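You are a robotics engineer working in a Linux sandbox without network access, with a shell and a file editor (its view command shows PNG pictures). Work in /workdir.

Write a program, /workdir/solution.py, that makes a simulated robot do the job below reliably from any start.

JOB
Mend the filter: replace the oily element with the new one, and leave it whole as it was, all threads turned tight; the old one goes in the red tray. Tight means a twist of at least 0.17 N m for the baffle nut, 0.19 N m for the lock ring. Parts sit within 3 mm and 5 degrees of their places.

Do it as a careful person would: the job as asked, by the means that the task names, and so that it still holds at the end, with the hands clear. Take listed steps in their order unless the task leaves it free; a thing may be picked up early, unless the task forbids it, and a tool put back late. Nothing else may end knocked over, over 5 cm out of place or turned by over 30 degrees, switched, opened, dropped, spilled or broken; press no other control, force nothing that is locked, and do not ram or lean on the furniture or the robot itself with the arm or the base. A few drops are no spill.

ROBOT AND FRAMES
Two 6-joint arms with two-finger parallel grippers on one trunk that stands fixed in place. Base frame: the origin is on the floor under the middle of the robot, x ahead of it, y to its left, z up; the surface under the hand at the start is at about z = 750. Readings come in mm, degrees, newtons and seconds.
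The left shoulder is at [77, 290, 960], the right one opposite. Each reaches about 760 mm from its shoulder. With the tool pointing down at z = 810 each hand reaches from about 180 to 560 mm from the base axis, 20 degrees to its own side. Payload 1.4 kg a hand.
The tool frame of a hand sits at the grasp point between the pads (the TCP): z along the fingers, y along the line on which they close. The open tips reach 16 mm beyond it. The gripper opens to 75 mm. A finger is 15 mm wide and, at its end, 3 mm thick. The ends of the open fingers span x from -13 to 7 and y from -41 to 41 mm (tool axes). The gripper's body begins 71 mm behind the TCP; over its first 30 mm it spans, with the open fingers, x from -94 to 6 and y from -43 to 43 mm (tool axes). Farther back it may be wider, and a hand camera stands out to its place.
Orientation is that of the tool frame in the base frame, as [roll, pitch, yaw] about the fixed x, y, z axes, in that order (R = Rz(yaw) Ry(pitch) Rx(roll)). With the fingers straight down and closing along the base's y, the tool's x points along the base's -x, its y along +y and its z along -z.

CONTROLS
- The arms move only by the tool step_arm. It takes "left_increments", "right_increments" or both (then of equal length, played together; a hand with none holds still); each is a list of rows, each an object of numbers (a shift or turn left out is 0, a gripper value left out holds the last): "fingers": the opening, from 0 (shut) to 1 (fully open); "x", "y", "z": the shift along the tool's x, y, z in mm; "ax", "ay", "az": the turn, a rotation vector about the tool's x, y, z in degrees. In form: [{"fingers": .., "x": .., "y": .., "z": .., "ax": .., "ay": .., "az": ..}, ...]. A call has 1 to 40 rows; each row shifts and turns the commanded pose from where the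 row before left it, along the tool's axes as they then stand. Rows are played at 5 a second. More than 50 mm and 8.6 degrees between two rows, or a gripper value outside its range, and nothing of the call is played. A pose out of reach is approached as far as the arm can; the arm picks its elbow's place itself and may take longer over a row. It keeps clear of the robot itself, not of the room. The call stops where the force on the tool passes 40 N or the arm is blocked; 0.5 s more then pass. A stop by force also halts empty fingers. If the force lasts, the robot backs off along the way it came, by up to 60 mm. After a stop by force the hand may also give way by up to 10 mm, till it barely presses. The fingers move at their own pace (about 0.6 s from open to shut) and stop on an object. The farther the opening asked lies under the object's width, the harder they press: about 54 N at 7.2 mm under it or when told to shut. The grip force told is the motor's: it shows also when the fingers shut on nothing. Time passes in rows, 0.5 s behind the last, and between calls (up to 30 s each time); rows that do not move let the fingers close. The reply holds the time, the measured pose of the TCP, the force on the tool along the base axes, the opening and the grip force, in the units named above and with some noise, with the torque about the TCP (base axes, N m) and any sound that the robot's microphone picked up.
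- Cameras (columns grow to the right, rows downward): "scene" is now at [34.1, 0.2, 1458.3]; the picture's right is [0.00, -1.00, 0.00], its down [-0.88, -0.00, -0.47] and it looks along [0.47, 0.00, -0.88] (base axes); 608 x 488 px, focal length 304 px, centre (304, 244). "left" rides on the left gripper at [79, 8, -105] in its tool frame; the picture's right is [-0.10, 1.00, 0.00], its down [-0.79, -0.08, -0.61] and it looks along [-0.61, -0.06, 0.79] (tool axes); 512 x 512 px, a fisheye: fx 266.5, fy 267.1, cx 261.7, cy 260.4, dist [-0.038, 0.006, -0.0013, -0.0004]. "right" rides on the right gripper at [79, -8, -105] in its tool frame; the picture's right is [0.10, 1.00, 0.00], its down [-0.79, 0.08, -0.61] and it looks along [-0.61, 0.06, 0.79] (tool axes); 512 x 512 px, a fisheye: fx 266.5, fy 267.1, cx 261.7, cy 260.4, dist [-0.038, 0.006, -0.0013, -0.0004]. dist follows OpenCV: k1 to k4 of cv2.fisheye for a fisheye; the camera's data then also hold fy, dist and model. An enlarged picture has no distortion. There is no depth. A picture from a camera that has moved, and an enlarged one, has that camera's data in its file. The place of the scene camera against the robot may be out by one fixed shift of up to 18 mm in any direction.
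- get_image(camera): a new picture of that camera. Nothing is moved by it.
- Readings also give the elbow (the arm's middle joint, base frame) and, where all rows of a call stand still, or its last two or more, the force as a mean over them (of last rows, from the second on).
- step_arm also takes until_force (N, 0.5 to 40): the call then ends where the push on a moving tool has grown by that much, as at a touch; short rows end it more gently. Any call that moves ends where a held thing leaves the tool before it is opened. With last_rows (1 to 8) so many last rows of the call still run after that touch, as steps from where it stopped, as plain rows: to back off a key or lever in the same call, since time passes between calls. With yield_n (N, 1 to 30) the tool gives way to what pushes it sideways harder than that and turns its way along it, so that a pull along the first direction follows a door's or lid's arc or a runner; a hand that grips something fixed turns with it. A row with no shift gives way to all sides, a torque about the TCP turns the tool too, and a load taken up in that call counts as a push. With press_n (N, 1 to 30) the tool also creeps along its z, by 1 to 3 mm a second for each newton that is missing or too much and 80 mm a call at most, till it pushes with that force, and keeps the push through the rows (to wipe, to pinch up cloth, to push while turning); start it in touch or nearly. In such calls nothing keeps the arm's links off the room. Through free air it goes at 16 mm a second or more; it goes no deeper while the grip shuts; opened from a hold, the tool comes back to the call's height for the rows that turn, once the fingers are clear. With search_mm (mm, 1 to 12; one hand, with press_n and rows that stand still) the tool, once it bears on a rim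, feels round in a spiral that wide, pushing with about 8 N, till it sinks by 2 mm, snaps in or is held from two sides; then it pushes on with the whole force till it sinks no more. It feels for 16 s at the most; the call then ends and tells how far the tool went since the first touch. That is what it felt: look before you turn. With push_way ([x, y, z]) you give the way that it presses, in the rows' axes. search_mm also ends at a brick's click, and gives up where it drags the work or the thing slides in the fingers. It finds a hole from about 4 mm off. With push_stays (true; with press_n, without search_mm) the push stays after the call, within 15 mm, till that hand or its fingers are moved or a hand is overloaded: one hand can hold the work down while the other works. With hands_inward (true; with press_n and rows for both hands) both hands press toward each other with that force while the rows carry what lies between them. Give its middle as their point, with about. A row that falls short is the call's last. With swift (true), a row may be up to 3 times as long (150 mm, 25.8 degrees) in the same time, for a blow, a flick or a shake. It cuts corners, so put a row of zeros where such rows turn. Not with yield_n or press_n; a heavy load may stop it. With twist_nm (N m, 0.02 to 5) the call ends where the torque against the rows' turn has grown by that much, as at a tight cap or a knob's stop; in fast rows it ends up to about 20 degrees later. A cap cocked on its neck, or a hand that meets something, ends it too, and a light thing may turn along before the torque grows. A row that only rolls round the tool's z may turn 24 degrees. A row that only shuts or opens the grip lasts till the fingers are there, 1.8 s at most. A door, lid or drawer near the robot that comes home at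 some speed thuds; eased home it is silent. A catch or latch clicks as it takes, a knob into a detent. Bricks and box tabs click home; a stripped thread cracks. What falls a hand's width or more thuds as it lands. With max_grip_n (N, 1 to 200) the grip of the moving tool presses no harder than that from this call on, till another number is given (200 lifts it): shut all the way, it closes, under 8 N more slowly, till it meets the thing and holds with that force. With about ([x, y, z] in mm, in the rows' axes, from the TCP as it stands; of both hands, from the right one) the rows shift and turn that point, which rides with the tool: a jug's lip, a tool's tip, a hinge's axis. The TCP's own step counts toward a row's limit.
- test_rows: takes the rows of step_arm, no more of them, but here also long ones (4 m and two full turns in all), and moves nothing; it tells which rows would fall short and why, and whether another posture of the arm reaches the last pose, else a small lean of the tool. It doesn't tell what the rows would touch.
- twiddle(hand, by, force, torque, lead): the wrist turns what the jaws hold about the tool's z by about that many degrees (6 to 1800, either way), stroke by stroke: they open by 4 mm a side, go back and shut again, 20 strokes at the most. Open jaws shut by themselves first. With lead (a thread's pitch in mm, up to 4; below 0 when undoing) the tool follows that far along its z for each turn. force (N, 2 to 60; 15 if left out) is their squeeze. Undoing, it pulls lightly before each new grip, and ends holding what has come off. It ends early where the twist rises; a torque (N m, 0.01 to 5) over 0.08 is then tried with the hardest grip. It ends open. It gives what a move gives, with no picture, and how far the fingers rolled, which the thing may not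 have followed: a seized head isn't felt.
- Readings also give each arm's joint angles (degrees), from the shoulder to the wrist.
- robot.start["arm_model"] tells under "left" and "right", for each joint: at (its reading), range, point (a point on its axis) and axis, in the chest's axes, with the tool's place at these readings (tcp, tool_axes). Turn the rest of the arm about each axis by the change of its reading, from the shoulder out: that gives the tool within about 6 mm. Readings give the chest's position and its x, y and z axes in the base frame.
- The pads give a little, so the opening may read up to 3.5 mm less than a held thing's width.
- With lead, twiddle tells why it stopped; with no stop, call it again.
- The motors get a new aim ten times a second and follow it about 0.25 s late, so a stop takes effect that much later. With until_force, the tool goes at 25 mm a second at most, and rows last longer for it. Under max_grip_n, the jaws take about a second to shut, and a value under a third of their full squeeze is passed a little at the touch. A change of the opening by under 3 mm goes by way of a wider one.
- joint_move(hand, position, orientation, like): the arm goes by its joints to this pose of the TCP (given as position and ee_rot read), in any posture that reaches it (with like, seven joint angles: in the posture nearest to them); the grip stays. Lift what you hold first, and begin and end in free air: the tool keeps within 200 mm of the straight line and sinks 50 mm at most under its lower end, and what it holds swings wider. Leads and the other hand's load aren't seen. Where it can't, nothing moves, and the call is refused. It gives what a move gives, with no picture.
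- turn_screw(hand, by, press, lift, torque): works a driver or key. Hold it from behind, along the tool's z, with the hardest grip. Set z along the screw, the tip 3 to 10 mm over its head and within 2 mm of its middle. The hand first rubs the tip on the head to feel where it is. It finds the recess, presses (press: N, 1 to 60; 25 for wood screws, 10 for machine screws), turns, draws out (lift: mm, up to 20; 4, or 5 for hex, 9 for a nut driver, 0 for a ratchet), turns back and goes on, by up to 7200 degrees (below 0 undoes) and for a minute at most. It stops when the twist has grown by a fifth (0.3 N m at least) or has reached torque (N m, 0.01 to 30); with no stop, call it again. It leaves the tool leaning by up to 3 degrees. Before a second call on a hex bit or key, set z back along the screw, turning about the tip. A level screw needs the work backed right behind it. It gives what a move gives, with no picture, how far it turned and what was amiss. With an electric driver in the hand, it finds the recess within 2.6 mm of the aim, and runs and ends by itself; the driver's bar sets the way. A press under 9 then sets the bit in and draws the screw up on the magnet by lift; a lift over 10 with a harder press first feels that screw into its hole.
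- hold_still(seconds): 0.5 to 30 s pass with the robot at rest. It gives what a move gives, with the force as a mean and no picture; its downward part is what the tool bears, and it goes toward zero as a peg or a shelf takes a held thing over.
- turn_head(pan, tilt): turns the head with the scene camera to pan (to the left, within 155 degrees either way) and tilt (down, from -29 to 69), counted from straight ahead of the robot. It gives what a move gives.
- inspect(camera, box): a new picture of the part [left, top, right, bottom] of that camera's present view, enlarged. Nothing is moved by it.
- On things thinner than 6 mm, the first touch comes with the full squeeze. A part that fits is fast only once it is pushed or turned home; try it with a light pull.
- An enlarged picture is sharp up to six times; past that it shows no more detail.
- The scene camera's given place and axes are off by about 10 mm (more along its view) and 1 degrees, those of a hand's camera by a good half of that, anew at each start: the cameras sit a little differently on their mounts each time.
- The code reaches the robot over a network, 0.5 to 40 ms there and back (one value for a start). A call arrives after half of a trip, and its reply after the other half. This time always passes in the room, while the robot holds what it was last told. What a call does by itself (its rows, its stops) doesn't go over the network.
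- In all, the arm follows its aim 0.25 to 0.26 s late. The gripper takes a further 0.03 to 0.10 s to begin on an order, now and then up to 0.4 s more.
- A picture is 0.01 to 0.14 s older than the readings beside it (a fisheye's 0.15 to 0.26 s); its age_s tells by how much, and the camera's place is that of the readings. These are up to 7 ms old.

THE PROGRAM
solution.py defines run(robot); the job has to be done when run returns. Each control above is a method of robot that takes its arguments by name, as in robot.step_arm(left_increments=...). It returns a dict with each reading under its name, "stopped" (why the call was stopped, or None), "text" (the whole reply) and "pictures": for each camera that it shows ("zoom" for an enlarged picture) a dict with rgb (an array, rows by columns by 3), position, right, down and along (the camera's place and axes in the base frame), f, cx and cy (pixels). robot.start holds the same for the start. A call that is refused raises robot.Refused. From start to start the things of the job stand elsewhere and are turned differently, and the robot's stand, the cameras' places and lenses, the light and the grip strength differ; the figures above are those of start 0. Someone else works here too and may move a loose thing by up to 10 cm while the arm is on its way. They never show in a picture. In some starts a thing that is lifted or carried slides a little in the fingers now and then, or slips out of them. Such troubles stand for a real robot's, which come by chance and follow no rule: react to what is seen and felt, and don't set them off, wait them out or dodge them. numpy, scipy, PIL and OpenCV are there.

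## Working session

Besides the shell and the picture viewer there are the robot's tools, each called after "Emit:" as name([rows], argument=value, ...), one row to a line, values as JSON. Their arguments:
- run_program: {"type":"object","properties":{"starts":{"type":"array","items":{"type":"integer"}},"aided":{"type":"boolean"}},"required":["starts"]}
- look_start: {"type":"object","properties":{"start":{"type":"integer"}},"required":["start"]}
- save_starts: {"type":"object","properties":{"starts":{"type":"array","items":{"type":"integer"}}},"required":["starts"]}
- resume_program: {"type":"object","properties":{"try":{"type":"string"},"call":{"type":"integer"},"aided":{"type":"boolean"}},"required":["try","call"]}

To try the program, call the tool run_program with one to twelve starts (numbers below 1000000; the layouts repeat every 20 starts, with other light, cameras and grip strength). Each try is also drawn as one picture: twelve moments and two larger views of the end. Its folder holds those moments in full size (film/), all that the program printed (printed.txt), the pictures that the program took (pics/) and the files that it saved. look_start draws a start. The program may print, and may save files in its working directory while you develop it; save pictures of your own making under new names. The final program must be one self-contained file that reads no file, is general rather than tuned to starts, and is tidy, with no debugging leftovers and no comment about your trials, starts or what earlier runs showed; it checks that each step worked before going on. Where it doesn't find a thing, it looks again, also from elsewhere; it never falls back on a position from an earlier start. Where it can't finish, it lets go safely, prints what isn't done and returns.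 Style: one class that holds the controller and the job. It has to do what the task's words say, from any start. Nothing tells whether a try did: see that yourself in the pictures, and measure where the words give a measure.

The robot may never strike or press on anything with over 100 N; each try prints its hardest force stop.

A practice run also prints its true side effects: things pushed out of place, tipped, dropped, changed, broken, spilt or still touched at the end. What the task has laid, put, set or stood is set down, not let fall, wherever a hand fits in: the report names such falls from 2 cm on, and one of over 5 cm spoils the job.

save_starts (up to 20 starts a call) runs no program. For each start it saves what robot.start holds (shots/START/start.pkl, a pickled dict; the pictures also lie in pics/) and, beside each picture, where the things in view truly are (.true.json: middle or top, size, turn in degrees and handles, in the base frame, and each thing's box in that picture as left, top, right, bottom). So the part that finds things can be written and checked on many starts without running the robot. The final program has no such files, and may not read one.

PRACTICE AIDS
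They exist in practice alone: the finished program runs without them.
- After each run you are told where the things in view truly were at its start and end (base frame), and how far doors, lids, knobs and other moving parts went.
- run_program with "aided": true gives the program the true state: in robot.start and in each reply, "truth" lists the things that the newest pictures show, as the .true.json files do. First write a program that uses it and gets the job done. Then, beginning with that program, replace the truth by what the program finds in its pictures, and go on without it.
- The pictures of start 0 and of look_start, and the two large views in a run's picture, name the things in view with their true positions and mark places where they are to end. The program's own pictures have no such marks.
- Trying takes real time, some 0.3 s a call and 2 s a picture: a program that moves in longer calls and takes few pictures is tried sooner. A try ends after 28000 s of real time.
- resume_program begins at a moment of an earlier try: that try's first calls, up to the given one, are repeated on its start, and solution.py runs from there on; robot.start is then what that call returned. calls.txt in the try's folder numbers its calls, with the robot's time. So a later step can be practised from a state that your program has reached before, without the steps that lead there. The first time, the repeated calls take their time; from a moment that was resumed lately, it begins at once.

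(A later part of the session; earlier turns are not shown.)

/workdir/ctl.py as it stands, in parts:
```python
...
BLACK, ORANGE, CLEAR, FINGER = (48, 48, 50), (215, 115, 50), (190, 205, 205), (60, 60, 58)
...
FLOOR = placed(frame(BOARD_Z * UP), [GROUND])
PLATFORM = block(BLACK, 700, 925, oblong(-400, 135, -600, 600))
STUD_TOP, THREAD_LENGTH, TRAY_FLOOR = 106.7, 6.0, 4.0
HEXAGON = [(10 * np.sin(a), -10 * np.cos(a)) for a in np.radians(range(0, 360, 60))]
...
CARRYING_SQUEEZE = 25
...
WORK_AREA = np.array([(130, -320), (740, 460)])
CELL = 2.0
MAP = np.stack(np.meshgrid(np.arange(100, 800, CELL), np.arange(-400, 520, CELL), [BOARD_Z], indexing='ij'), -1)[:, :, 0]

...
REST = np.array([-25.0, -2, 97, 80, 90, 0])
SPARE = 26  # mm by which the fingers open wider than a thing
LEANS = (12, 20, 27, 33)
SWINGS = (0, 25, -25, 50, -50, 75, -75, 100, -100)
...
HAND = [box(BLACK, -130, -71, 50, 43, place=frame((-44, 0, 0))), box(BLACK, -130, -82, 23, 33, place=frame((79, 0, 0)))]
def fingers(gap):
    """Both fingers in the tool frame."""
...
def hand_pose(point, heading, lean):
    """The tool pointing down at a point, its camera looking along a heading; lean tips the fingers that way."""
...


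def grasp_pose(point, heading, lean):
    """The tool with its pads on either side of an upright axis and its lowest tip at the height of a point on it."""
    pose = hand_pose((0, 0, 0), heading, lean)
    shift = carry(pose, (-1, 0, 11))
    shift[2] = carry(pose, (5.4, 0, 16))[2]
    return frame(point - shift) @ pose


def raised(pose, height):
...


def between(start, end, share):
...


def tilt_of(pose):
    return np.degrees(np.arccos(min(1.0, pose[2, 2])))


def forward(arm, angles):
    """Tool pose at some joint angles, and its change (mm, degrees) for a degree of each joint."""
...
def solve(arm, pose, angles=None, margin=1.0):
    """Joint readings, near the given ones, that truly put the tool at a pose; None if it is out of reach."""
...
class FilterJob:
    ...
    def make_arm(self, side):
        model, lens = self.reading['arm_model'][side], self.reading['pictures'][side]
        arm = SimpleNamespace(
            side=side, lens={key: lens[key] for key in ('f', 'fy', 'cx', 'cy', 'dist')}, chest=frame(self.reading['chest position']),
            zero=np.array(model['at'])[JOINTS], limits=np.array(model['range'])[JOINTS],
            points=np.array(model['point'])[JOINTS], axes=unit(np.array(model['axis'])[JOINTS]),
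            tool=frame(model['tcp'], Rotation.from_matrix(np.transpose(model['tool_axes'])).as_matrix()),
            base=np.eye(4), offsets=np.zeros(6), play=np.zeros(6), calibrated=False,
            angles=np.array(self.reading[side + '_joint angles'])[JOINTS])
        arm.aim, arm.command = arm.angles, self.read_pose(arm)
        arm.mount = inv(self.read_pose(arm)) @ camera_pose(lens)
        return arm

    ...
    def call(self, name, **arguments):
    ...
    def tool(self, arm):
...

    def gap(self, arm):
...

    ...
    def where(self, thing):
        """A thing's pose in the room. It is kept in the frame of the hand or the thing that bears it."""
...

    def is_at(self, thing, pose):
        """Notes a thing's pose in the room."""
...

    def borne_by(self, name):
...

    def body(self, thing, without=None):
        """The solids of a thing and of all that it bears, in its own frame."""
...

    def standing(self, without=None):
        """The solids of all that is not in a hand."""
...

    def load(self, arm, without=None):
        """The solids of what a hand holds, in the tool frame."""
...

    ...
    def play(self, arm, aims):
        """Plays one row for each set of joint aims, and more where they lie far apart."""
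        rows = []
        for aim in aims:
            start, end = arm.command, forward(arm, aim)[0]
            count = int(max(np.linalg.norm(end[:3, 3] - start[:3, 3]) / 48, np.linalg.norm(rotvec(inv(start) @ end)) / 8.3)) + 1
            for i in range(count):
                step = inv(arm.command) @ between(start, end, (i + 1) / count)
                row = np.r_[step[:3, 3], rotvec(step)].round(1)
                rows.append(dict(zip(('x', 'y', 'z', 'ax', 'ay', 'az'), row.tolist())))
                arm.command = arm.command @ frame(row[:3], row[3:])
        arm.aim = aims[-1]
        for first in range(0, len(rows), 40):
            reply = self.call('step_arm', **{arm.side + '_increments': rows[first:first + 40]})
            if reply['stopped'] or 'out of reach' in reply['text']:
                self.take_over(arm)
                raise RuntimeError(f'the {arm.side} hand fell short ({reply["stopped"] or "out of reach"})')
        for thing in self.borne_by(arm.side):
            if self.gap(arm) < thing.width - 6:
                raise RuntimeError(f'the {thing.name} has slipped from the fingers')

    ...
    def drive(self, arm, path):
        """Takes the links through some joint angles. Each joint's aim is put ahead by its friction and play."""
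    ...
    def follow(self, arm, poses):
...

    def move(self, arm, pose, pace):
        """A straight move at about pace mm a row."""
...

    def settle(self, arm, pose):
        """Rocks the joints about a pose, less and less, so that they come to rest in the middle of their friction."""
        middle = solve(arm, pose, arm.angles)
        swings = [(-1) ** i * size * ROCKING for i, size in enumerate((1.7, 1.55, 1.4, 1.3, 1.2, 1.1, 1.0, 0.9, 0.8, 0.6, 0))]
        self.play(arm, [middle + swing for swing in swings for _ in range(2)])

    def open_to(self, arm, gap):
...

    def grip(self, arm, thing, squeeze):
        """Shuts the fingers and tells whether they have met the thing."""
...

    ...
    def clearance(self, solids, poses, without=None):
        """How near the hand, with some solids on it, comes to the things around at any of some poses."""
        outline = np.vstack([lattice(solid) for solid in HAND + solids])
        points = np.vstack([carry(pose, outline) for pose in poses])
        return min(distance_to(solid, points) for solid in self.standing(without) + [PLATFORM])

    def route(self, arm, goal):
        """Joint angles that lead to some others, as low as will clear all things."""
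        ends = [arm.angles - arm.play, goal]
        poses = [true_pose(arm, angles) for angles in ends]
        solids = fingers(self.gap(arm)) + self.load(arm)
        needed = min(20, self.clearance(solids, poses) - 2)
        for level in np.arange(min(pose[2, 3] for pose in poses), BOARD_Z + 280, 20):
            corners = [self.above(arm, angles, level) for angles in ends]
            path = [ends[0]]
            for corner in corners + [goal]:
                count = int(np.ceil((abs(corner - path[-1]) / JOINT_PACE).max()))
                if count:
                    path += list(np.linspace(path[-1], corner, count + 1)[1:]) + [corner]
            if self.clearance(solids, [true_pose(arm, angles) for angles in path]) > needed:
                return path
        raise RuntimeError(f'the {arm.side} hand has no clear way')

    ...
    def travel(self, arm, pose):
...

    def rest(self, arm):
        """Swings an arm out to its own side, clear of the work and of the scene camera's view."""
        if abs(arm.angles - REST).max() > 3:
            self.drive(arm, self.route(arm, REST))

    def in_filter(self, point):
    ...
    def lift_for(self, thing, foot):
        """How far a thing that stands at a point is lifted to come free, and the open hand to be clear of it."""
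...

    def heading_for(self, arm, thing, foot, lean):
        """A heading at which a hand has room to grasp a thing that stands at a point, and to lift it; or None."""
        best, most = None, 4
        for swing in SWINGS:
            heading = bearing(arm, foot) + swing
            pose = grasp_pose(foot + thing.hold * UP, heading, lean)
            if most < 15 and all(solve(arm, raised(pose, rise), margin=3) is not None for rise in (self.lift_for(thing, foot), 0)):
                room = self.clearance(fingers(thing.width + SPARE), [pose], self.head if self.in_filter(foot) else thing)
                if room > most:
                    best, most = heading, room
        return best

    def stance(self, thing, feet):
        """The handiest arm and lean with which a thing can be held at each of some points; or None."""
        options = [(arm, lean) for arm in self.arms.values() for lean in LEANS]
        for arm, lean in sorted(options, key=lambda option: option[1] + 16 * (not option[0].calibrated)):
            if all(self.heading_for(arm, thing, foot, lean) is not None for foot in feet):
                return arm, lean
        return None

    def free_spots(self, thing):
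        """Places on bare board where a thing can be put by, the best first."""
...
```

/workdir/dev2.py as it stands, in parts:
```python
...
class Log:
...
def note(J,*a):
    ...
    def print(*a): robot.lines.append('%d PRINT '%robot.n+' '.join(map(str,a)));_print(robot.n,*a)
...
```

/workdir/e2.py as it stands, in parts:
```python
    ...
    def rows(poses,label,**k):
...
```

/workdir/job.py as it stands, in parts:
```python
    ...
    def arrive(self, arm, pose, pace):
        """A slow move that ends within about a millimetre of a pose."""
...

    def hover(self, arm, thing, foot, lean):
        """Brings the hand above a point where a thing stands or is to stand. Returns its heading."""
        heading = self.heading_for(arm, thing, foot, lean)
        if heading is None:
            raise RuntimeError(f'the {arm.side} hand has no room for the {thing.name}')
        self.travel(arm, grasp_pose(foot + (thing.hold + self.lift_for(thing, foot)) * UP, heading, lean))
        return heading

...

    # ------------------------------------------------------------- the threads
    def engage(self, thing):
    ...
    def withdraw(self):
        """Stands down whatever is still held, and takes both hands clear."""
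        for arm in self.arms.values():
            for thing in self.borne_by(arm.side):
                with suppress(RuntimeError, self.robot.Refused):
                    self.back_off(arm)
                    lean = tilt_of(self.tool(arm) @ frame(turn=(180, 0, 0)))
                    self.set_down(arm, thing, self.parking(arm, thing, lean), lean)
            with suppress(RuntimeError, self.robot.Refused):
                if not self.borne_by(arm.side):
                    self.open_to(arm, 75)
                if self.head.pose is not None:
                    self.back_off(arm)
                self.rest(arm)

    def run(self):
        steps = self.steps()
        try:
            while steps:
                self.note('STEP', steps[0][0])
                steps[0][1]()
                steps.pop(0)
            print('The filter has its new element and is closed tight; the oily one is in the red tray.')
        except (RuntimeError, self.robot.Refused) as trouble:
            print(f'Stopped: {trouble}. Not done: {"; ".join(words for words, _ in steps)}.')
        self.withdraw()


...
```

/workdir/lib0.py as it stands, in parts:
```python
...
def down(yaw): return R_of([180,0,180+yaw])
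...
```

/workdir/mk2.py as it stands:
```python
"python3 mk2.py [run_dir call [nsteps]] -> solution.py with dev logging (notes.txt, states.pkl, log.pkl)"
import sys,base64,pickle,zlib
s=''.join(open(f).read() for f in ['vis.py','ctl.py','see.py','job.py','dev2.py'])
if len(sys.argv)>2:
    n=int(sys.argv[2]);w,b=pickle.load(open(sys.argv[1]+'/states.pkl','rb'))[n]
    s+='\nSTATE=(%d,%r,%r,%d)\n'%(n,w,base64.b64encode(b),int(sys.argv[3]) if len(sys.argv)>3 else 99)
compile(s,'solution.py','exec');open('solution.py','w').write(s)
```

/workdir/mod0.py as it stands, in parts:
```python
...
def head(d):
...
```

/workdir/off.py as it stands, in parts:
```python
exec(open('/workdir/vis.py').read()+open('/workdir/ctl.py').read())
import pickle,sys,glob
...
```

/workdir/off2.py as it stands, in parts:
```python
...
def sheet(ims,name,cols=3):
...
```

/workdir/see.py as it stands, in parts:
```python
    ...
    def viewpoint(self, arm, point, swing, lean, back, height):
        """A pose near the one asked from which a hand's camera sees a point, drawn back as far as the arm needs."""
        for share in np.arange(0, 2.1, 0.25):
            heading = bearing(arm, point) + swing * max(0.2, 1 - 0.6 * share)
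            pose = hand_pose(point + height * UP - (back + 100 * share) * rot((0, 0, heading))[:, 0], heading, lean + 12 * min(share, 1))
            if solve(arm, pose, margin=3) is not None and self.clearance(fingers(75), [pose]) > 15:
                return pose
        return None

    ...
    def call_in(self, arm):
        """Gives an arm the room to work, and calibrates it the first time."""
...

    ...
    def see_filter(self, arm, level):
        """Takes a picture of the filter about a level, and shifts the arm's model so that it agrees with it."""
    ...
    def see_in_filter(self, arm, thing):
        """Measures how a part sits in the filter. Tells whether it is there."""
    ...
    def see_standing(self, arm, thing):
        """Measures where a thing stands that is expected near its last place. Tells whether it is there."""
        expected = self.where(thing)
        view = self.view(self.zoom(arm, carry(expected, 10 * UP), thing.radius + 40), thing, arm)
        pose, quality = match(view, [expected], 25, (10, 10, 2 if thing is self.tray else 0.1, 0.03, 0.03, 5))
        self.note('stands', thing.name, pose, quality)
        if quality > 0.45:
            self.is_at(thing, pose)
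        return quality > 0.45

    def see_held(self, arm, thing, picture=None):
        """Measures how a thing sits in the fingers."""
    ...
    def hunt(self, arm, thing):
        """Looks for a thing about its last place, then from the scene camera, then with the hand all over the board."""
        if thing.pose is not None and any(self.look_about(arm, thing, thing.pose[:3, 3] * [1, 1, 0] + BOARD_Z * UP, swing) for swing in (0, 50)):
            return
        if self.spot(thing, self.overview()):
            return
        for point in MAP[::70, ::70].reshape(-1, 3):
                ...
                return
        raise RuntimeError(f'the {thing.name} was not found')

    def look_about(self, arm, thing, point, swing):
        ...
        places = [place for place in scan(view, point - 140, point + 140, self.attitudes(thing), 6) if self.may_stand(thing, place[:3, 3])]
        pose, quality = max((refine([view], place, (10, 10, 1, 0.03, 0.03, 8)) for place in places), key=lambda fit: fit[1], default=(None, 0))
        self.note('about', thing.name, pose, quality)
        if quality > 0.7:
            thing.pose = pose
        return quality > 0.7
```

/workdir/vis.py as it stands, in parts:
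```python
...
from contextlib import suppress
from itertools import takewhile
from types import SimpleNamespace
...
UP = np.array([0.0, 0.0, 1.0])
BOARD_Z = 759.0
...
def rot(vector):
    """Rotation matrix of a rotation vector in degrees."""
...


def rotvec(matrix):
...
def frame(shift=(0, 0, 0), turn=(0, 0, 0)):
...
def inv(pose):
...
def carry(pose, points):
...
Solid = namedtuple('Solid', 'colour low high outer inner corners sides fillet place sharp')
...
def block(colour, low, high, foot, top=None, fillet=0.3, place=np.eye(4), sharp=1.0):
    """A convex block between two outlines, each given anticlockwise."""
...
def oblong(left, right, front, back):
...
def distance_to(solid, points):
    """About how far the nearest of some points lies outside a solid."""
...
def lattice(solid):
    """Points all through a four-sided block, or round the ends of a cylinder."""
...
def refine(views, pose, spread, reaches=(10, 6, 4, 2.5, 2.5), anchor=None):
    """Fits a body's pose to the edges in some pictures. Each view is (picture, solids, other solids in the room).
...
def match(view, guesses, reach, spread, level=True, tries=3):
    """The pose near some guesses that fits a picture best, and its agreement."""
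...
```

```bash
cd /workdir && mkdir -p bak/v025 && cp vis.py ctl.py see.py job.py bak/v025/ && python3 - <<'E'
import re
def sub(f,a,b,n=1):
    s=open(f).read();assert s.count(a)>=1,(f,a);assert n==0 or s.count(a)==n,(f,a,s.count(a));open(f,'w').write(s.replace(a,b))
sub('ctl.py',"LEANS = (12, 20, 27, 33)","LEANS = (12, 20, 0, 27, 33, -14)")
sub('ctl.py',"PLATFORM = block(BLACK, 700, 925, oblong(-400, 135, -600, 600))\n","")
sub('ctl.py',"    shift[2] = carry(pose, (5.4, 0, 16))[2]\n","    shift[2] = carry(pose, [(5.4, 0, 16), (-7.5, 0, 16)])[:, 2].min()\n")
sub('ctl.py',"""def tilt_of(pose):""","""def upright(pose):
    return frame(pose[:3, 3], rotvec(pose) * UP)


def row_to(start, end):
    \"\"\"The row that takes the tool from one pose to another.\"\"\"
    step = inv(start) @ end
    return dict(zip(('x', 'y', 'z', 'ax', 'ay', 'az'), np.r_[step[:3, 3], rotvec(step)].round(1).tolist()))


def tilt_of(pose):""")
sub('ctl.py',"""                step = inv(arm.command) @ between(start, end, (i + 1) / count)
                row = np.r_[step[:3, 3], rotvec(step)].round(1)
                rows.append(dict(zip(('x', 'y', 'z', 'ax', 'ay', 'az'), row.tolist())))
                arm.command = arm.command @ frame(row[:3], row[3:])
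""","""                rows.append(row_to(arm.command, between(start, end, (i + 1) / count)))
                arm.command = arm.command @ frame(*np.reshape(list(rows[-1].values()), (2, 3)))
""")
sub('ctl.py',"calibrated=False,","calibrated=False, lean=LEANS[0],")
sub('ctl.py',"""    def settle(self, arm, pose):""","""    def lift(self, arm, rise):
        \"\"\"Raises the hand straight up by as much of a rise as the arm allows.\"\"\"
        pose = self.tool(arm)
        for height in np.arange(rise, 0, -4):
            if solve(arm, raised(pose, height), arm.angles, 1.5) is not None:
                return self.move(arm, raised(pose, height), 6)

    def settle(self, arm, pose):""")
sub('ctl.py',"""        return min(distance_to(solid, points) for solid in self.standing(without) + [PLATFORM])
""","""        return min(distance_to(solid, points) for solid in self.standing(without) + FLOOR[:without is None])

    def admits(self, arm, path, margin=0):
        \"\"\"Whether the robot lets an arm take some joint angles in turn, with a margin (mm) toward its own body.\"\"\"
        outline = np.vstack([lattice(solid) for solid in HAND])
        poses = [frame((-margin, 0, 0)) @ forward(arm, angles)[0] for angles in path[::-(len(path) // 40 + 1)][::-1]]
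        if all(carry(pose, outline)[:, 0].min() > BODY_FRONT for pose in poses):
            return True
        text = self.call('test_rows', **{arm.side + '_increments': list(map(row_to, [arm.command] + poses, poses))})['text']
        yet_to_leave = any(other is not arm and not self.is_resting(other) for other in self.arms.values())
        return 'short' not in text or ('other arm' in text and yet_to_leave)

    def reaches(self, arm, poses):
        path = [solve(arm, pose, margin=3) for pose in poses]
        return all(angles is not None for angles in path) and self.admits(arm, path, 6)
""".replace(" + FLOOR[:without is None])",")").replace("for solid in self.standing(without))","for solid in self.standing(without)), default=99.0)").replace("return min(distance_to","return min((distance_to"))
sub('ctl.py',"SPARE = 26 ","BODY_FRONT = 180  # nearer than this x, a hand may meet the robot's own body\nSPARE = 26 ")
sub('ctl.py',"for angles in path]) > needed:","for angles in path]) > needed and self.admits(arm, path):")
sub('ctl.py',"""        if abs(arm.angles - REST).max() > 3:
            self.drive(arm, self.route(arm, REST))
""","""        if not self.is_resting(arm):
            self.drive(arm, self.route(arm, REST))

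    def is_resting(self, arm):
        return abs(arm.angles - REST).max() < 3
""")
sub('ctl.py',"""            if most < 15 and all(solve(arm, raised(pose, rise), margin=3) is not None for rise in (self.lift_for(thing, foot), 0)):""",
"""            if most < 15 and self.reaches(arm, [raised(pose, self.lift_for(thing, foot)), pose]):""")
sub('ctl.py',"key=lambda option: option[1] + 16 * (not option[0].calibrated)","key=lambda option: abs(option[1] - LEANS[0]) + 16 * (not option[0].calibrated)")
sub('see.py',"if solve(arm, pose, margin=3) is not None and self.clearance(fingers(75), [pose]) > 15:","if self.clearance(fingers(75), [pose]) > 15 and self.reaches(arm, [pose]):")
sub('see.py',"""25, (10, 10, 2 if thing is self.tray else 0.1, 0.03, 0.03, 5))
        self.note('stands', thing.name, pose, quality)
        if quality > 0.45:
            self.is_at(thing, pose)
        return quality > 0.45
""","""25, STANDING_SPREAD)
        self.note('stands', thing.name, pose, quality)
        if quality > 0.5:
            self.is_at(thing, upright(pose))
        return quality > 0.5
""")
sub('see.py',"refine([view], place, (10, 10, 1, 0.03, 0.03, 8))","refine([view], place, STANDING_SPREAD)")
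sub('see.py',"""        if quality > 0.7:
            thing.pose = pose
""","""        if quality > 0.7:
            thing.pose = upright(pose)
""")
sub('see.py',"raise RuntimeError(f'the {thing.name} was not found')","raise LookupError(f'the {thing.name} was not found')")
sub('ctl.py',"CELL = 2.0\n","STANDING_SPREAD = (10, 10, 4, 0.5, 0.5, 6)\nCELL = 2.0\n")
E
grep -n "return min((distance_to" ctl.py
python3 - <<'E'
s=open('/workdir/job.py').read()
i=s.index("    def hover(");j=s.index("    # ------------------------------------------------------------- the threads")
new='''    def hover(self, arm, thing, foot):
        """Brings the hand above a point where a thing stands or is to stand. Returns its heading."""
        heading = self.heading_for(arm, thing, foot, arm.lean)
        if heading is None:
            raise RuntimeError(f'the {arm.side} hand has no room for the {thing.name}')
        self.travel(arm, grasp_pose(foot + (thing.hold + self.lift_for(thing, foot)) * UP, heading, arm.lean))
        return heading

    def pass_to(self, thing, bearer):
        """Notes that a hand, the filter head, the tray or the board (None) now bears a thing."""
        pose, thing.on = self.where(thing), bearer
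        self.is_at(thing, pose)
        if thing is self.bowl:
            self.ring.on = 'head' if bearer == 'head' else 'bowl'
            level = {'head': self.ring.seat + THREAD_LENGTH, None: 0}.get(bearer, self.ring.seat - self.bowl.seat)
            self.ring.pose = frame(level * UP)

    def pick(self, arm, thing):
        """Finds a thing exactly, grasps it and lifts it free."""
        for _ in range(3):
            foot = self.where(thing)[:3, 3]
            heading = self.hover(arm, thing, foot)
            self.open_to(arm, thing.width + SPARE)
            if thing.on == 'head':
                self.move(arm, grasp_pose(foot + (thing.height + 14) * UP, heading, arm.lean), 8)
            if not (self.see_in_filter if thing.on == 'head' else self.see_standing)(arm, thing):
                raise RuntimeError(f'the {thing.name} is not where it was')
            if np.linalg.norm(self.where(thing)[:3, 3] - foot) < 8:
                break
        foot = self.where(thing)[:3, 3]
        pose = grasp_pose(foot + thing.hold * UP, heading, arm.lean)
        for rise in (0, 1):
            self.arrive(arm, raised(pose, rise), 4)
            if self.grip(arm, thing, CARRYING_SQUEEZE):
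                break
            self.note('missed', thing.name, self.gap(arm))
            self.open_to(arm, thing.width + SPARE)
        else:
            raise RuntimeError(f'the fingers missed the {thing.name}')
        self.note('grip', thing.name, inv(pose) @ self.tool(arm), self.gap(arm))
        bearer = thing.on
        self.pass_to(thing, arm.side)
        thing.pose[1, 3] = 0
        self.move(arm, raised(pose, 14), 3)
        if self.tool(arm)[2, 3] < pose[2, 3] + 5:
            self.move(arm, pose, 3)
            self.pass_to(thing, bearer)
            raise RuntimeError(f'the {thing.name} does not come free')
        self.lift(arm, pose[2, 3] + self.lift_for(thing, foot) - self.tool(arm)[2, 3])
        self.see_held(arm, thing)

    def holding_pose(self, arm, thing, foot, heading):
        """The tool's pose that brings the held thing's foot to a point, as nearly upright as the arm allows."""
        for share in (1, 0.5, 0):
            pose = hand_pose((0, 0, 0), heading, arm.lean)
            pose = frame(turn=share * np.degrees(np.cross((pose @ thing.pose)[:3, 2], UP))) @ pose
            pose = frame(foot - (pose @ thing.pose)[:3, 3]) @ pose
            if all(solve(arm, raised(pose, rise), arm.angles, 2) is not None for rise in (0, self.lift_for(thing, foot))):
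                break
        return pose

    def let_go(self, arm, thing, bearer, rise):
        self.pass_to(thing, bearer)
        self.open_to(arm, thing.width + SPARE)
        self.lift(arm, rise)

    def set_down(self, arm, thing, foot, bearer=None):
        """Stands the held thing on a point of the board or the tray, and sees that it stands there."""
        heading = self.hover(arm, thing, foot)
        self.see_held(arm, thing)
        pose = self.holding_pose(arm, thing, foot, heading)
        self.move(arm, raised(pose, 16), 6)
        self.move(arm, raised(pose, -2.5), 2.5)
        self.note('down', thing.name, self.where(thing), self.reading[arm.side + '_contact_force'])
        if self.where(thing)[2, 3] > foot[2] + 7:
            raise RuntimeError(f'something is in the way of the {thing.name}')
        self.let_go(arm, thing, bearer, self.lift_for(thing, foot))
        self.is_at(thing, frame(foot))
        if not self.see_standing(arm, thing):
            raise RuntimeError(f'the {thing.name} does not stand where it was put')

    def put_in(self, arm, thing):
        """Lowers the held part over the stud onto its place in the filter, and sees that it sits there."""
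        level = self.loose_level(thing)
        heading = self.hover(arm, thing, carry(self.head.pose, level * UP))

        def pose_at(height, aside=(0, 0, 0)):
            return self.holding_pose(arm, thing, carry(self.head.pose, height * UP) + aside, heading)

        def height_now():
            return self.where(thing)[2, 3] - BOARD_Z

        def sight():
            self.see_held(arm, thing, self.see_filter(arm, (height_now() + 50) / 2))

        for height in sorted({STUD_TOP + 9, thing.gate + 9}, reverse=True):
            sight()
            self.move(arm, pose_at(height), 3)
        sight()
        snags = 0
        while height_now() > level + 2.5:
            aim = max(min(height_now(), thing.gate + 1) - 10, level - 2.5)
            self.move(arm, pose_at(aim), 2)
            self.note('lower', thing.name, inv(self.head.pose) @ self.where(thing), aim, self.reading[arm.side + '_contact_force'])
            if height_now() > aim + 5:
                snag, snags = height_now(), snags + 1
                if snags > 5:
                    raise RuntimeError(f'the {thing.name} does not go on')
                rounds = np.arange(1, 25) / 8
                spiral = [(1 + turn) * rot(360 * turn * UP)[:, 0] for turn in rounds] + [np.zeros(3)]
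                self.follow(arm, [pose_at(max(snag - 7, level - 3), aside) for aside in spiral])
                if height_now() > max(snag - 3, level + 2.5):
                    self.move(arm, pose_at(snag + 9), 3)
                    sight()
        self.move(arm, pose_at(level - 2.5), 2)
        self.let_go(arm, thing, 'head', thing.height - thing.hold + 14)
        thing.pose = frame(level * UP)
        if not (self.see_in_filter(arm, thing) and self.has_arrived(thing, self.head)):
            raise RuntimeError(f'the {thing.name} does not sit right')

    def loose_level(self, thing):
        """The level at which a part rests in the filter before it is screwed down."""
        return thing.seat + (THREAD_LENGTH if thing is self.nut else 0)

    def has_arrived(self, thing, holder):
        if holder is self.head and thing.on == 'head':
            return abs(thing.pose[2, 3] - self.loose_level(thing)) < 2 and tilt_of(thing.pose) < 5
        return thing.on == (holder and holder.name)

    def place_in(self, thing, holder):
        """Where a thing is to stand in the filter head or the tray."""
        return carry(holder.pose, (thing.seat if holder is self.head else TRAY_FLOOR) * UP)

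    def plan(self, thing, holder):
        """Arm, lean and the spot on the board to take a thing to; the spot is None if it can go straight to its holder."""
        source = self.where(thing)[:3, 3]
        goal = None if holder is None else self.place_in(thing, holder)
        stance = goal is not None and self.stance(thing, [source, goal])
        if stance:
            return *stance, None
        for spot in islice(self.free_spots(thing), 30 if self.stance(thing, [source]) else 0):
            stance = self.stance(thing, [source, spot])
            if stance and (goal is None or self.stance(thing, [spot, goal])):
                return *stance, spot
        raise RuntimeError(f'no hand can take the {thing.name} where it has to go')

    def bring(self, thing, holder=None):
        """Takes a thing into the filter head or the tray, or else to a free spot on the board."""
        arm, spot, upset = self.worker, None, False
        for _ in range(10):
            try:
                if upset:
                    self.recover(arm, thing)
                    if thing.on in self.arms and spot is not None:
                        spot = self.parking(arm, thing, spot)
                    upset = False
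                if self.has_arrived(thing, holder):
                    return
                if thing.on not in self.arms:
                    arm, arm.lean, spot = self.plan(thing, holder)
                    known = arm.calibrated
                    self.call_in(arm)
                    if not known:
                        continue
                    self.pick(arm, thing)
                if spot is None and holder is self.tray:
                    self.find_tray(arm, thing)
                if spot is None and self.heading_for(arm, thing, self.place_in(thing, holder), arm.lean) is None:
                    spot = self.parking(arm, thing)
                if spot is not None:
                    self.set_down(arm, thing, spot)
                elif holder is self.tray:
                    self.set_down(arm, thing, self.place_in(thing, holder), 'tray')
                else:
                    self.put_in(arm, thing)
            except RuntimeError as trouble:
                print(f'Trying again: {trouble}.')
                upset = True
        raise RuntimeError(f'the {thing.name} could not be brought to its place')

    def parking(self, arm, thing, barred=None):
        """A free spot on which a hand can stand the thing that it holds."""
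        if barred is not None:
            self.room = np.minimum(self.room, np.linalg.norm(MAP - barred, axis=-1) - thing.radius)
        for spot in self.free_spots(thing):
            if self.heading_for(arm, thing, spot, arm.lean) is not None:
                return spot
        raise RuntimeError(f'there is no room on the board for the {thing.name}')

    def find_tray(self, arm, thing):
        """Sees from above where the tray stands just now."""
        for _ in range(3):
            floor = self.place_in(thing, self.tray)
            if self.heading_for(arm, thing, floor, arm.lean) is None:
                return
            self.hover(arm, thing, floor)
            if not self.see_standing(arm, self.tray):
                self.hunt(arm, self.tray)
            elif np.linalg.norm(self.place_in(thing, self.tray) - floor) < 15:
                return
        raise RuntimeError('the tray was not found')

    def back_off(self, arm):
        """Lifts the hand straight up, clear of the filter and the things on the board."""
        pose = self.tool(arm)
        near = np.linalg.norm(pose[:2, 3] - self.head.pose[:2, 3]) < 40
        lowest = min([pose[2, 3] - 16] + [self.where(thing)[2, 3] for thing in self.borne_by(arm.side)])
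        self.lift(arm, BOARD_Z + (STUD_TOP + 20 if near else 50) - lowest)

    def recover(self, arm, thing):
        """After a mishap: gets the hand clear, and finds out where the thing now is."""
        if thing.on == arm.side and self.gap(arm) > thing.width - 6:
            return self.back_off(arm)
        over_filter = np.linalg.norm(self.where(thing)[:2, 3] - self.head.pose[:2, 3]) < 25
        if thing.on == arm.side:
            self.pass_to(thing, None)
            thing.pose = frame(np.r_[thing.pose[:2, 3], BOARD_Z])
        self.open_to(arm, 75)
        self.back_off(arm)
        if over_filter:
            self.pass_to(thing, 'head')
            thing.pose = frame(thing.seat * UP)
            if self.see_in_filter(arm, thing):
                return
        elif self.see_standing(arm, thing):
            return
        self.pass_to(thing, None)
        self.hunt(arm, thing)

'''
s=s[:i]+new+s[j:]
s=s.replace('''                    lean = tilt_of(self.tool(arm) @ frame(turn=(180, 0, 0)))
                    self.set_down(arm, thing, self.parking(arm, thing, lean), lean)
''','''                    self.set_down(arm, thing, self.parking(arm, thing))
''').replace("except (RuntimeError, self.robot.Refused) as trouble:\n            print(f'Stopped","except (RuntimeError, LookupError, self.robot.Refused) as trouble:\n            print(f'Stopped")
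open('/workdir/job.py','w').write(s)
s=open('/workdir/vis.py').read().replace("from itertools import takewhile","from itertools import islice, takewhile");open('/workdir/vis.py','w').write(s)
E
python3 - <<'E'
exec(open('/workdir/vis.py').read()+open('/workdir/ctl.py').read())
import pickle,time
S=pickle.load(open('/workdir/stands.pkl','rb'))
for sp in ((10,10,4,.5,.5,6),(10,10,4,.1,.1,6),(10,10,8,.5,.5,6)):
    r=[]
    for s,n,name,(p,so,ot),pose,q in S:
        v=(p,[Solid(*t) for t in so],[Solid(*t) for t in ot])
        e=pose.copy();e[:2,3]+=[3,-2]
        p2,q2=match(v,[e],25,sp);r.append((name,q2,p2[2,3]-pose[2,3]))
    print(sp,{n:(round(min(x[1] for x in r if x[0]==n),2),round(np.mean([x[2] for x in r if x[0]==n]),1)) for n in {x[0] for x in r}})
E
```

```text
322:        return min((distance_to(solid, points) for solid in self.standing(without)), default=99.0)
(10, 10, 4, 0.5, 0.5, 6) {'baffle': (0.9, np.float64(1.3)), 'baffle nut': (0.75, np.float64(-0.1)), 'oily element': (0.78, np.float64(1.2)), 'bowl': (0.79, np.float64(1.3)), 'tray': (0.64, np.float64(0.1)), 'new element': (0.87, np.float64(1.4))}
(10, 10, 4, 0.1, 0.1, 6) {'baffle': (0.9, np.float64(1.2)), 'baffle nut': (0.74, np.float64(-0.2)), 'oily element': (0.77, np.float64(1.3)), 'bowl': (0.68, np.float64(2.2)), 'tray': (0.65, np.float64(0.0)), 'new element': (0.83, np.float64(1.2))}
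(10, 10, 8, 0.5, 0.5, 6) {'baffle': (0.9, np.float64(1.3)), 'baffle nut': (0.75, np.float64(-0.1)), 'oily element': (0.78, np.float64(1.3)), 'bowl': (0.8, np.float64(1.4)), 'tray': (0.62, np.float64(0.0)), 'new element': (0.88, np.float64(1.5))}
```

```bash
cd /workdir && python3 mk2.py && python3 -m pyflakes solution.py 2>/dev/null | head
```

```text
(no output)
```

Emit:
run_program(starts=[22,31], aided=true)

```text
start 22: the program ran to its end; ended at 1143 s after 577 calls; force stops 0; side effects: none; picture: runs/027_start22/film.png
truly, at the start (base frame, mm): filter head middle [310.0, 142.0, 812.0], turned -42.0 degrees; new element middle [209.0, 258.0, 772.0], turned 43.0 degrees; baffle middle [310.0, 142.0, 849.0], turned -42.0 degrees; filter bowl middle [310.0, 142.0, 843.0], turned -42.0 degrees; bowl guard middle [310.0, 142.0, 838.0], turned -42.0 degrees; baffle nut middle [310.0, 142.0, 859.0], turned -42.0 degrees; lock ring middle [310.0, 142.0, 813.0], turned -42.0 degrees; red tray top [448.0, -56.0, 763.0], turned -45.0 degrees; scrap tray middle [448.0, -56.0, 771.0], turned -45.0 degrees; air filter leaflet middle [509.0, 410.0, 883.0], turned -45.0 degrees; filter kit board middle [329.0, 135.0, 757.0], turned -45.0 degrees
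truly, at the end (base frame, mm): filter head middle [310.0, 142.0, 812.0], turned -43.0 degrees; new element middle [310.0, 142.0, 832.0], turned 1.0 degrees; baffle middle [309.0, 142.0, 849.0], turned -42.0 degrees; filter bowl middle [309.0, 142.0, 843.0], turned -42.0 degrees; bowl guard middle [310.0, 142.0, 838.0], turned -42.0 degrees; baffle nut middle [310.0, 142.0, 859.0], turned 137.0 degrees; lock ring middle [310.0, 142.0, 813.0], turned 175.0 degrees; oily element middle [448.0, -53.0, 776.0], turned -2.0 degrees; red tray top [448.0, -56.0, 763.0], turned -45.0 degrees; air filter leaflet middle [509.0, 410.0, 883.0], turned -45.0 degrees; filter kit board middle [329.0, 135.0, 757.0], turned -45.0 degrees; piping chart middle [628.0, 572.0, 867.0], turned -45.0 degrees
476 The baffle nut is tight: 0.43 N m at the wrist.
571 The lock ring is tight: 0.43 N m at the wrist.
572 The filter has its new element and is closed tight; the oily one is in the red tray.

start 31: the program ran to its end; ended at 780 s after 746 calls; force stops 0; side effects: none; picture: runs/027_start31/film.png
truly, at the start (base frame, mm): filter head middle [372.0, 254.0, 812.0], turned -21.0 degrees; new element middle [202.0, 387.0, 772.0], turned 72.0 degrees; baffle middle [372.0, 254.0, 849.0], turned -21.0 degrees; filter bowl middle [372.0, 254.0, 843.0], turned -21.0 degrees; bowl guard middle [372.0, 254.0, 838.0], turned -21.0 degrees; baffle nut middle [372.0, 254.0, 859.0], turned -21.0 degrees; lock ring middle [372.0, 254.0, 813.0], turned -21.0 degrees; red tray top [483.0, 5.0, 763.0], turned -43.0 degrees; filter kit board middle [357.0, 193.0, 757.0], turned -43.0 degrees; air filter leaflet middle [544.0, 445.0, 883.0], turned -45.0 degrees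; scrap tray middle [483.0, 5.0, 771.0], turned -43.0 degrees
truly, at the end (base frame, mm): filter head middle [372.0, 254.0, 812.0], turned -21.0 degrees; new element middle [202.0, 387.0, 772.0], turned 72.0 degrees; baffle middle [301.0, 398.0, 763.0], turned 10.0 degrees; filter bowl middle [346.0, 83.0, 789.0], turned -49.0 degrees; bowl guard middle [346.0, 83.0, 784.0], turned -50.0 degrees; baffle nut middle [481.0, 143.0, 765.0], turned -177.0 degrees; lock ring middle [346.0, 83.0, 769.0], turned 167.0 degrees; oily element middle [484.0, 7.0, 776.0], turned 28.0 degrees; red tray top [483.0, 5.0, 763.0], turned -43.0 degrees; air filter leaflet middle [544.0, 445.0, 883.0], turned -45.0 degrees; filter kit board middle [357.0, 193.0, 757.0], turned -43.0 degrees
286 Trying again: the new element is not where it was.
340 Trying again: the new element is not where it was.
384 Trying again: the new element is not where it was.
428 Trying again: the new element is not where it was.
482 Trying again: the new element is not where it was.
536 Trying again: the new element is not where it was.
590 Trying again: the new element is not where it was.
644 Trying again: the new element is not where it was.
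688 Trying again: the new element is not where it was.
742 Trying again: the new element is not where it was.
742 Stopped: the new element could not be brought to its place. Not done: put in the new element; put the baffle back; put the baffle nut back; tighten the baffle nut; put back the bowl with its guard and ring; tighten the lock ring.
```

```bash
cd /workdir; for d in runs/027*; do echo == $d; grep -v -E "stroke|calib|sight|spot|filter (left|right)" $d/notes.txt | cut -c1-170 | awk '/oily element in the red/{p=1} p' | head -40; grep -c test_rows $d/calls.txt; done
```

```text
== runs/027_start22
254 554s STEP put the oily element in the red tray
255 test_rows says: every row is in reach
256 test_rows says: every row is in reach
257 test_rows says: every row is in reach
262 562s level oily element [ 0.   0.  59.7][-0.7  0.2  0. ] 0.78 TRUE [309.0, 142.0, 60.0] tilt 0 rel [-1.  0.]
264 567s grip oily element [ 1.2 -0.1 -0.2][-0.   0.2 -0.1] 26.70
268 572s held oily element [0.3 0.2 0.2][ 0.3  0.3 -0. ] 0.83 TRUE [308.0, 143.0, 131.0] tilt 1 rel [-2.  1.] est rel [ -0.9   0.5 131.9]
271 579s stands tray [438.1 -50.5 761.1][ -0.2   0.4 135.1] 0.69 TRUE [448.0, -56.0, 0.0] tilt 0 rel [ 138. -198.] est rel [ 142.6 -194.1    2.1]
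274 583s held oily element [ 0.1 -0.   0.1][0.6 0.2 0. ] 0.84 TRUE [450.0, -55.0, 47.0] tilt 0 rel [ 140. -197.] est rel [ 143.5 -195.2   49.9]
276 586s down oily element [437.5 -49.8 765.3][ -1.5   0.2 177.8] [6.2, -5.6, 3.7]
280 591s stands oily element [436.6 -49.8 765.5][-0.  -0.3  1.9] 0.81 TRUE [448.0, -53.0, 4.0] tilt 0 rel [ 138. -195.] est rel [ 141.1 -193.4    6.5]
280 591s STEP put in the new element
281 test_rows says: left hand would fall short: row 1, 2 (row 1: the arm would meet the robot's body; short by 43.0 mm and 2.0 degrees; no clear posture reaches the last 
282 test_rows says: left hand would fall short: row 1, 2 (row 1: the arm would meet the robot's body; short by 3.0 mm and 0.0 degrees; no clear posture reaches the last p
283 test_rows says: left hand would fall short: row 1, 2 (row 1: the arm would meet the robot's body; short by 29.0 mm and 3.0 degrees; no clear posture reaches the last 
284 test_rows says: left hand would fall short: row 2 (row 2: the arm would meet the robot's body; short by 31.0 mm and 0.0 degrees; no clear posture reaches the last pos
285 test_rows says: left hand would fall short: row 2 (row 2: the arm would meet the robot's body; short by 45.0 mm and 1.0 degrees; no clear posture reaches the last pos
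286 test_rows says: left hand would fall short: row 2 (row 2: the arm would meet the robot's body; short by 44.0 mm and 0.0 degrees; no clear posture reaches the last pos
287 test_rows says: left hand would fall short: row 2 (row 2: the arm would meet the robot's body; short by 45.0 mm and 0.0 degrees; no clear posture reaches the last pos
288 test_rows says: left hand would fall short: row 2 (row 2: the arm would meet the robot's body; short by 36.0 mm and 0.0 degrees; no clear posture reaches the last pos
289 test_rows says: left hand would fall short: row 1, 2 (row 1: the arm would meet the robot's body; short by 5.0 mm and 1.0 degrees; no clear posture reaches the last p
290 test_rows says: left hand would fall short: row 1, 2 (row 1: the arm would meet the robot's body; short by 45.0 mm and 3.0 degrees; no clear posture reaches the last 
291 test_rows says: left hand would fall short: row 2 (row 2: the arm would meet the robot's body; short by 46.0 mm and 0.0 degrees; no clear posture reaches the last pos
292 test_rows says: left hand would fall short: row 1, 2 (row 1: the arm would meet the robot's body; short by 42.0 mm and 5.0 degrees; no clear posture reaches the last 
293 test_rows says: left hand would fall short: row 2 (row 2: the arm would meet the robot's body; short by 44.0 mm and 0.0 degrees; no clear posture reaches the last pos
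294 test_rows says: left hand would fall short: row 1, 2 (row 1: the arm would meet the robot's body; short by 7.0 mm and 1.0 degrees; no clear posture reaches the last p
295 test_rows says: left hand would fall short: row 1, 2 (row 1: the arm would meet the robot's body; short by 3.0 mm and 0.0 degrees; no clear posture reaches the last p
296 test_rows says: left hand would fall short: row 2 (row 2: the arm would meet the robot's body; short by 44.0 mm and 0.0 degrees; no clear posture reaches the last pos
297 test_rows says: left hand would fall short: row 2 (row 2: the arm would meet the robot's body; short by 39.0 mm and 0.0 degrees; no clear posture reaches the last pos
298 test_rows says: left hand would fall short: row 2 (row 2: the arm would meet the robot's body; short by 42.0 mm and 0.0 degrees; no clear posture reaches the last pos
299 test_rows says: left hand would fall short: row 1, 2 (row 1: the arm would meet the robot's body; short by 21.0 mm and 1.0 degrees; another posture of the arm reaches
300 test_rows says: every row is in reach
301 test_rows says: left hand would fall short: row 1, 2 (row 1: the arm would meet the robot's body; short by 21.0 mm and 1.0 degrees; another posture of the arm reaches
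302 test_rows says: every row is in reach
303 test_rows says: every row is in reach
307 600s stands new element [192.5 258.5 760. ][ 0.1  0.2 -8.3] 0.78 TRUE [209.0, 257.0, 0.0] tilt 0 rel [-101.  115.] est rel [-103.   114.9    1. ]
310 610s grip new element [0.7 0.2 0.2][-0.1  0.2  0.2] 27.20
314 615s held new element [ 0.6  0.3 -0.4][0.1 0.  0. ] 0.61 TRUE [209.0, 257.0, 47.0] tilt 0 rel [-101.  115.] est rel [-102.7  114.9   47. ]
315 test_rows says: every row is in reach
318 620s held new element [-0.1 -0.2 -0.3][ 0.4  0.7 -0. ] 0.72 TRUE [311.0, 141.0, 132.0] tilt 0 rel [ 1. -1.] est rel [  1.6  -0.8 132.2]
61
== runs/027_start31
234 533s STEP put the oily element in the red tray
235 test_rows says: every row is in reach
240 540s level oily element [-0.   0.  60.2][ 0.1  0.5 -0. ] 0.80 TRUE [372.0, 254.0, 60.0] tilt 0 rel [0. 0.]
242 545s grip oily element [1.6 0.5 1. ][0.  0.3 0. ] 26.80
246 551s held oily element [ 0.1  0.2 -0. ][0.4 0.1 0. ] 0.82 TRUE [370.0, 255.0, 131.0] tilt 1 rel [-2.  1.] est rel [ -1.1   0.2 131.9]
249 558s stands tray [461.8  16.2 761.3][ -0.1   0.4 135.4] 0.69 TRUE [483.0, 5.0, 0.0] tilt 0 rel [ 111. -249.] est rel [ 107.  -252.3    2.3]
252 561s held oily element [ 0.  -0.   0.1][ 0.1 -0.   0. ] 0.84 TRUE [482.0, 5.0, 46.0] tilt 0 rel [ 110. -249.] est rel [ 105.9 -251.6   48.2]
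254 565s down oily element [461.8  17.3 764.4][   0.7   -0.2 -152.3] [-1.8, 1.4, 1.9]
258 570s stands oily element [461.5  16.4 765.3][-0.1 -0.3 -0. ] 0.77 TRUE [484.0, 7.0, 4.0] tilt 0 rel [ 112. -247.] est rel [ 106.7 -252.1    6.3]
258 570s STEP put in the new element
259 test_rows says: left hand would fall short: row 1, 2 (row 1: the arm would meet the robot's body; short by 90.0 mm and 2.0 degrees; no clear posture reaches the last 
260 test_rows says: left hand would fall short: row 1, 2 (row 1: the arm would meet the robot's body; short by 42.0 mm and 1.0 degrees; no clear posture reaches the last 
261 test_rows says: left hand would fall short: row 1, 2 (row 1: the arm would meet the robot's body; short by 101.0 mm and 7.0 degrees; no clear posture reaches the last
262 test_rows says: left hand would fall short: row 1, 2 (row 1: the arm would meet the robot's body; short by 34.0 mm and 3.0 degrees; no clear posture reaches the last 
263 test_rows says: left hand would fall short: row 1, 2 (row 1: the arm would meet the robot's body; short by 6.0 mm and 1.0 degrees; no clear posture reaches the last p
264 test_rows says: left hand would fall short: row 1, 2 (row 1: the arm would meet the robot's body; short by 28.0 mm and 4.0 degrees; no clear posture reaches the last 
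265 test_rows says: left hand would fall short: row 1, 2 (row 1: the arm would meet the robot's body; short by 17.0 mm and 3.0 degrees; no clear posture reaches the last 
266 test_rows says: left hand would fall short: row 1, 2 (row 1: the arm would meet the robot's body; short by 35.0 mm and 7.0 degrees; no clear posture reaches the last 
267 test_rows says: left hand would fall short: row 1, 2 (row 1: the arm would meet the robot's body; short by 19.0 mm and 4.0 degrees; no clear posture reaches the last 
268 test_rows says: left hand would fall short: row 1, 2 (row 1: the arm would meet the robot's body; short by 89.0 mm and 2.0 degrees; no clear posture reaches the last 
269 test_rows says: left hand would fall short: row 1, 2 (row 1: the arm would meet the robot's body; short by 36.0 mm and 1.0 degrees; no clear posture reaches the last 
270 test_rows says: left hand would fall short: row 1, 2 (row 1: the arm would meet the robot's body; short by 107.0 mm and 8.0 degrees; no clear posture reaches the last
271 test_rows says: left hand would fall short: row 1, 2 (row 1: the arm would meet the robot's body; short by 34.0 mm and 3.0 degrees; no clear posture reaches the last 
272 test_rows says: left hand would fall short: row 1, 2 (row 1: the arm would meet the robot's body; short by 15.0 mm and 2.0 degrees; no clear posture reaches the last 
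273 test_rows says: left hand would fall short: row 1, 2 (row 1: the arm would meet the robot's body; short by 27.0 mm and 4.0 degrees; no clear posture reaches the last 
274 test_rows says: left hand would fall short: row 1, 2 (row 1: the arm would meet the robot's body; short by 26.0 mm and 4.0 degrees; no clear posture reaches the last 
275 test_rows says: left hand would fall short: row 1, 2 (row 1: the arm would meet the robot's body; short by 25.0 mm and 5.0 degrees; no clear posture reaches the last 
276 test_rows says: left hand would fall short: row 1, 2 (row 1: the arm would meet the robot's body; short by 66.0 mm and 3.0 degrees; no clear posture reaches the last 
277 test_rows says: left hand would fall short: row 1, 2 (row 1: the arm would meet the robot's body; short by 41.0 mm and 2.0 degrees; no clear posture reaches the last 
278 test_rows says: every row is in reach
279 test_rows says: left hand would fall short: row 1, 2 (row 1: the arm would meet the robot's body; short by 66.0 mm and 3.0 degrees; no clear posture reaches the last 
280 test_rows says: left hand would fall short: row 1, 2 (row 1: the arm would meet the robot's body; short by 41.0 mm and 2.0 degrees; no clear posture reaches the last 
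281 test_rows says: every row is in reach
282 test_rows says: every row is in reach
286 580s stands new element [185.3 406.  761.3][0.  0.  7.9] 0.24 TRUE [202.0, 387.0, 0.0] tilt 0 rel [-170.  133.] est rel [-169.5  137.5    2.3]
286 PRINT Trying again: the new element is not where it was.
289 582s stands new element [185.4 406.  761.2][0.1 0.  7.9] 0.24 TRUE [202.0, 387.0, 0.0] tilt 0 rel [-170.  133.] est rel [-169.4  137.5    2.2]
290 test_rows says: left hand would fall short: row 1 (row 1: the arm would meet the robot's body; short by 55.0 mm and 9.0 degrees; another posture of the arm reaches th
291 test_rows says: left hand would fall short: row 1 (row 1: the arm would meet the robot's body; short by 118.0 mm and 20.0 degrees; no clear posture reaches the last p
292 test_rows says: left hand would fall short: row 1 (row 1: the arm would meet the robot's body; short by 138.0 mm and 21.0 degrees; no clear posture reaches the last p
340
```

```bash
cd /workdir && ls -la --time-style=full-iso runs/027_start22 runs/027_start31 | grep -E "notes|calls|film.png|solution" ; ls runs/027_start31/pics | head -80 | tail -40 | tr '\n' ' '; grep -E "about|stands new|spot new" runs/027_start31/notes.txt | head -8 | cut -c1-150; python3 - <<'E'
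exec(open('off2.py').read())
L=load('runs/027_start31');L2=load('runs/027_start22')
ims=[L[286][2]['pictures']['zoom']['rgb']]+[r['pictures']['zoom']['rgb'] for n,k,r,t in L[290:336] if n=='inspect'][:1]+[L2[307][2]['pictures']['zoom']['rgb']]
sheet(ims,'v/a.png')
print(L[286][1],L[285][2]['left_position'],L[285][2]['left_ee_rot'],L[285][2]['left_joint angles'])
E
```

```text
-rw-r--r--  1 agent agent    12128 1970-01-01 00:00:00.000000000 +0000 calls.txt
-rw-r--r--  1 agent agent  1194938 1970-01-01 00:00:00.000000000 +0000 film.png
-rw-r--r--  1 agent agent    20574 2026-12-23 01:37:56.114370666 +0000 notes.txt
-rw-r--r--  1 agent agent    78667 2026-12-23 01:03:09.522264930 +0000 solution.py
-rw-r--r--  1 agent agent    15895 1970-01-01 00:00:00.000000000 +0000 calls.txt
-rw-r--r--  1 agent agent  1098789 1970-01-01 00:00:00.000000000 +0000 film.png
-rw-r--r--  1 agent agent    71609 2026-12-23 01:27:43.963064461 +0000 notes.txt
-rw-r--r--  1 agent agent    78667 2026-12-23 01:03:08.407093842 +0000 solution.py
032_zoom.json 032_zoom.png 038_zoom.json 038_zoom.png 042_zoom.json 042_zoom.png 046_zoom.json 046_zoom.png 052_zoom.json 052_zoom.png 057_zoom.json 057_zoom.png 061_zoom.json 061_zoom.png 065_zoom.json 065_zoom.png 118_zoom.json 118_zoom.png 125_zoom.json 125_zoom.png 132_zoom.json 132_zoom.png 135_zoom.json 135_zoom.png 142_zoom.json 142_zoom.png 146_zoom.json 146_zoom.png 225_zoom.json 225_zoom.png 231_zoom.json 231_zoom.png 238_zoom.json 238_zoom.png 241_zoom.json 241_zoom.png 247_zoom.json 247_zoom.png 253_zoom.json 253_zoom.png 19 6s spot new element [182.5 409.3 759. ][0.  0.  7.9] 0.47 TRUE [202.0, 387.0, 0.0] tilt 0 rel [-170.  133.] est rel [-172.3  140.8    0. ]
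21 6s spot new element [665.1 128.5 759. ][-0. -0. -0.] 0.05 TRUE [202.0, 387.0, 0.0] tilt 0 rel [-170.  133.] est rel [ 310.3 -140.     0. ]
259 test_rows says: left hand would fall short: row 1, 2 (row 1: the arm would meet the robot's body; short by 90.0 mm and 2.0 degrees; no clear postu
261 test_rows says: left hand would fall short: row 1, 2 (row 1: the arm would meet the robot's body; short by 101.0 mm and 7.0 degrees; no clear post
263 test_rows says: left hand would fall short: row 1, 2 (row 1: the arm would meet the robot's body; short by 6.0 mm and 1.0 degrees; no clear postur
265 test_rows says: left hand would fall short: row 1, 2 (row 1: the arm would meet the robot's body; short by 17.0 mm and 3.0 degrees; no clear postu
267 test_rows says: left hand would fall short: row 1, 2 (row 1: the arm would meet the robot's body; short by 19.0 mm and 4.0 degrees; no clear postu
268 test_rows says: left hand would fall short: row 1, 2 (row 1: the arm would meet the robot's body; short by 89.0 mm and 2.0 degrees; no clear postu
{'camera': 'left', 'box': [179, 129, 337, 282]} [193.5, 395.1, 832.8] [178.6, -0.8, 178.5] [-26.5, -4.6, 0.0, 145.1, 39.6, 91.6, -28.1]
```

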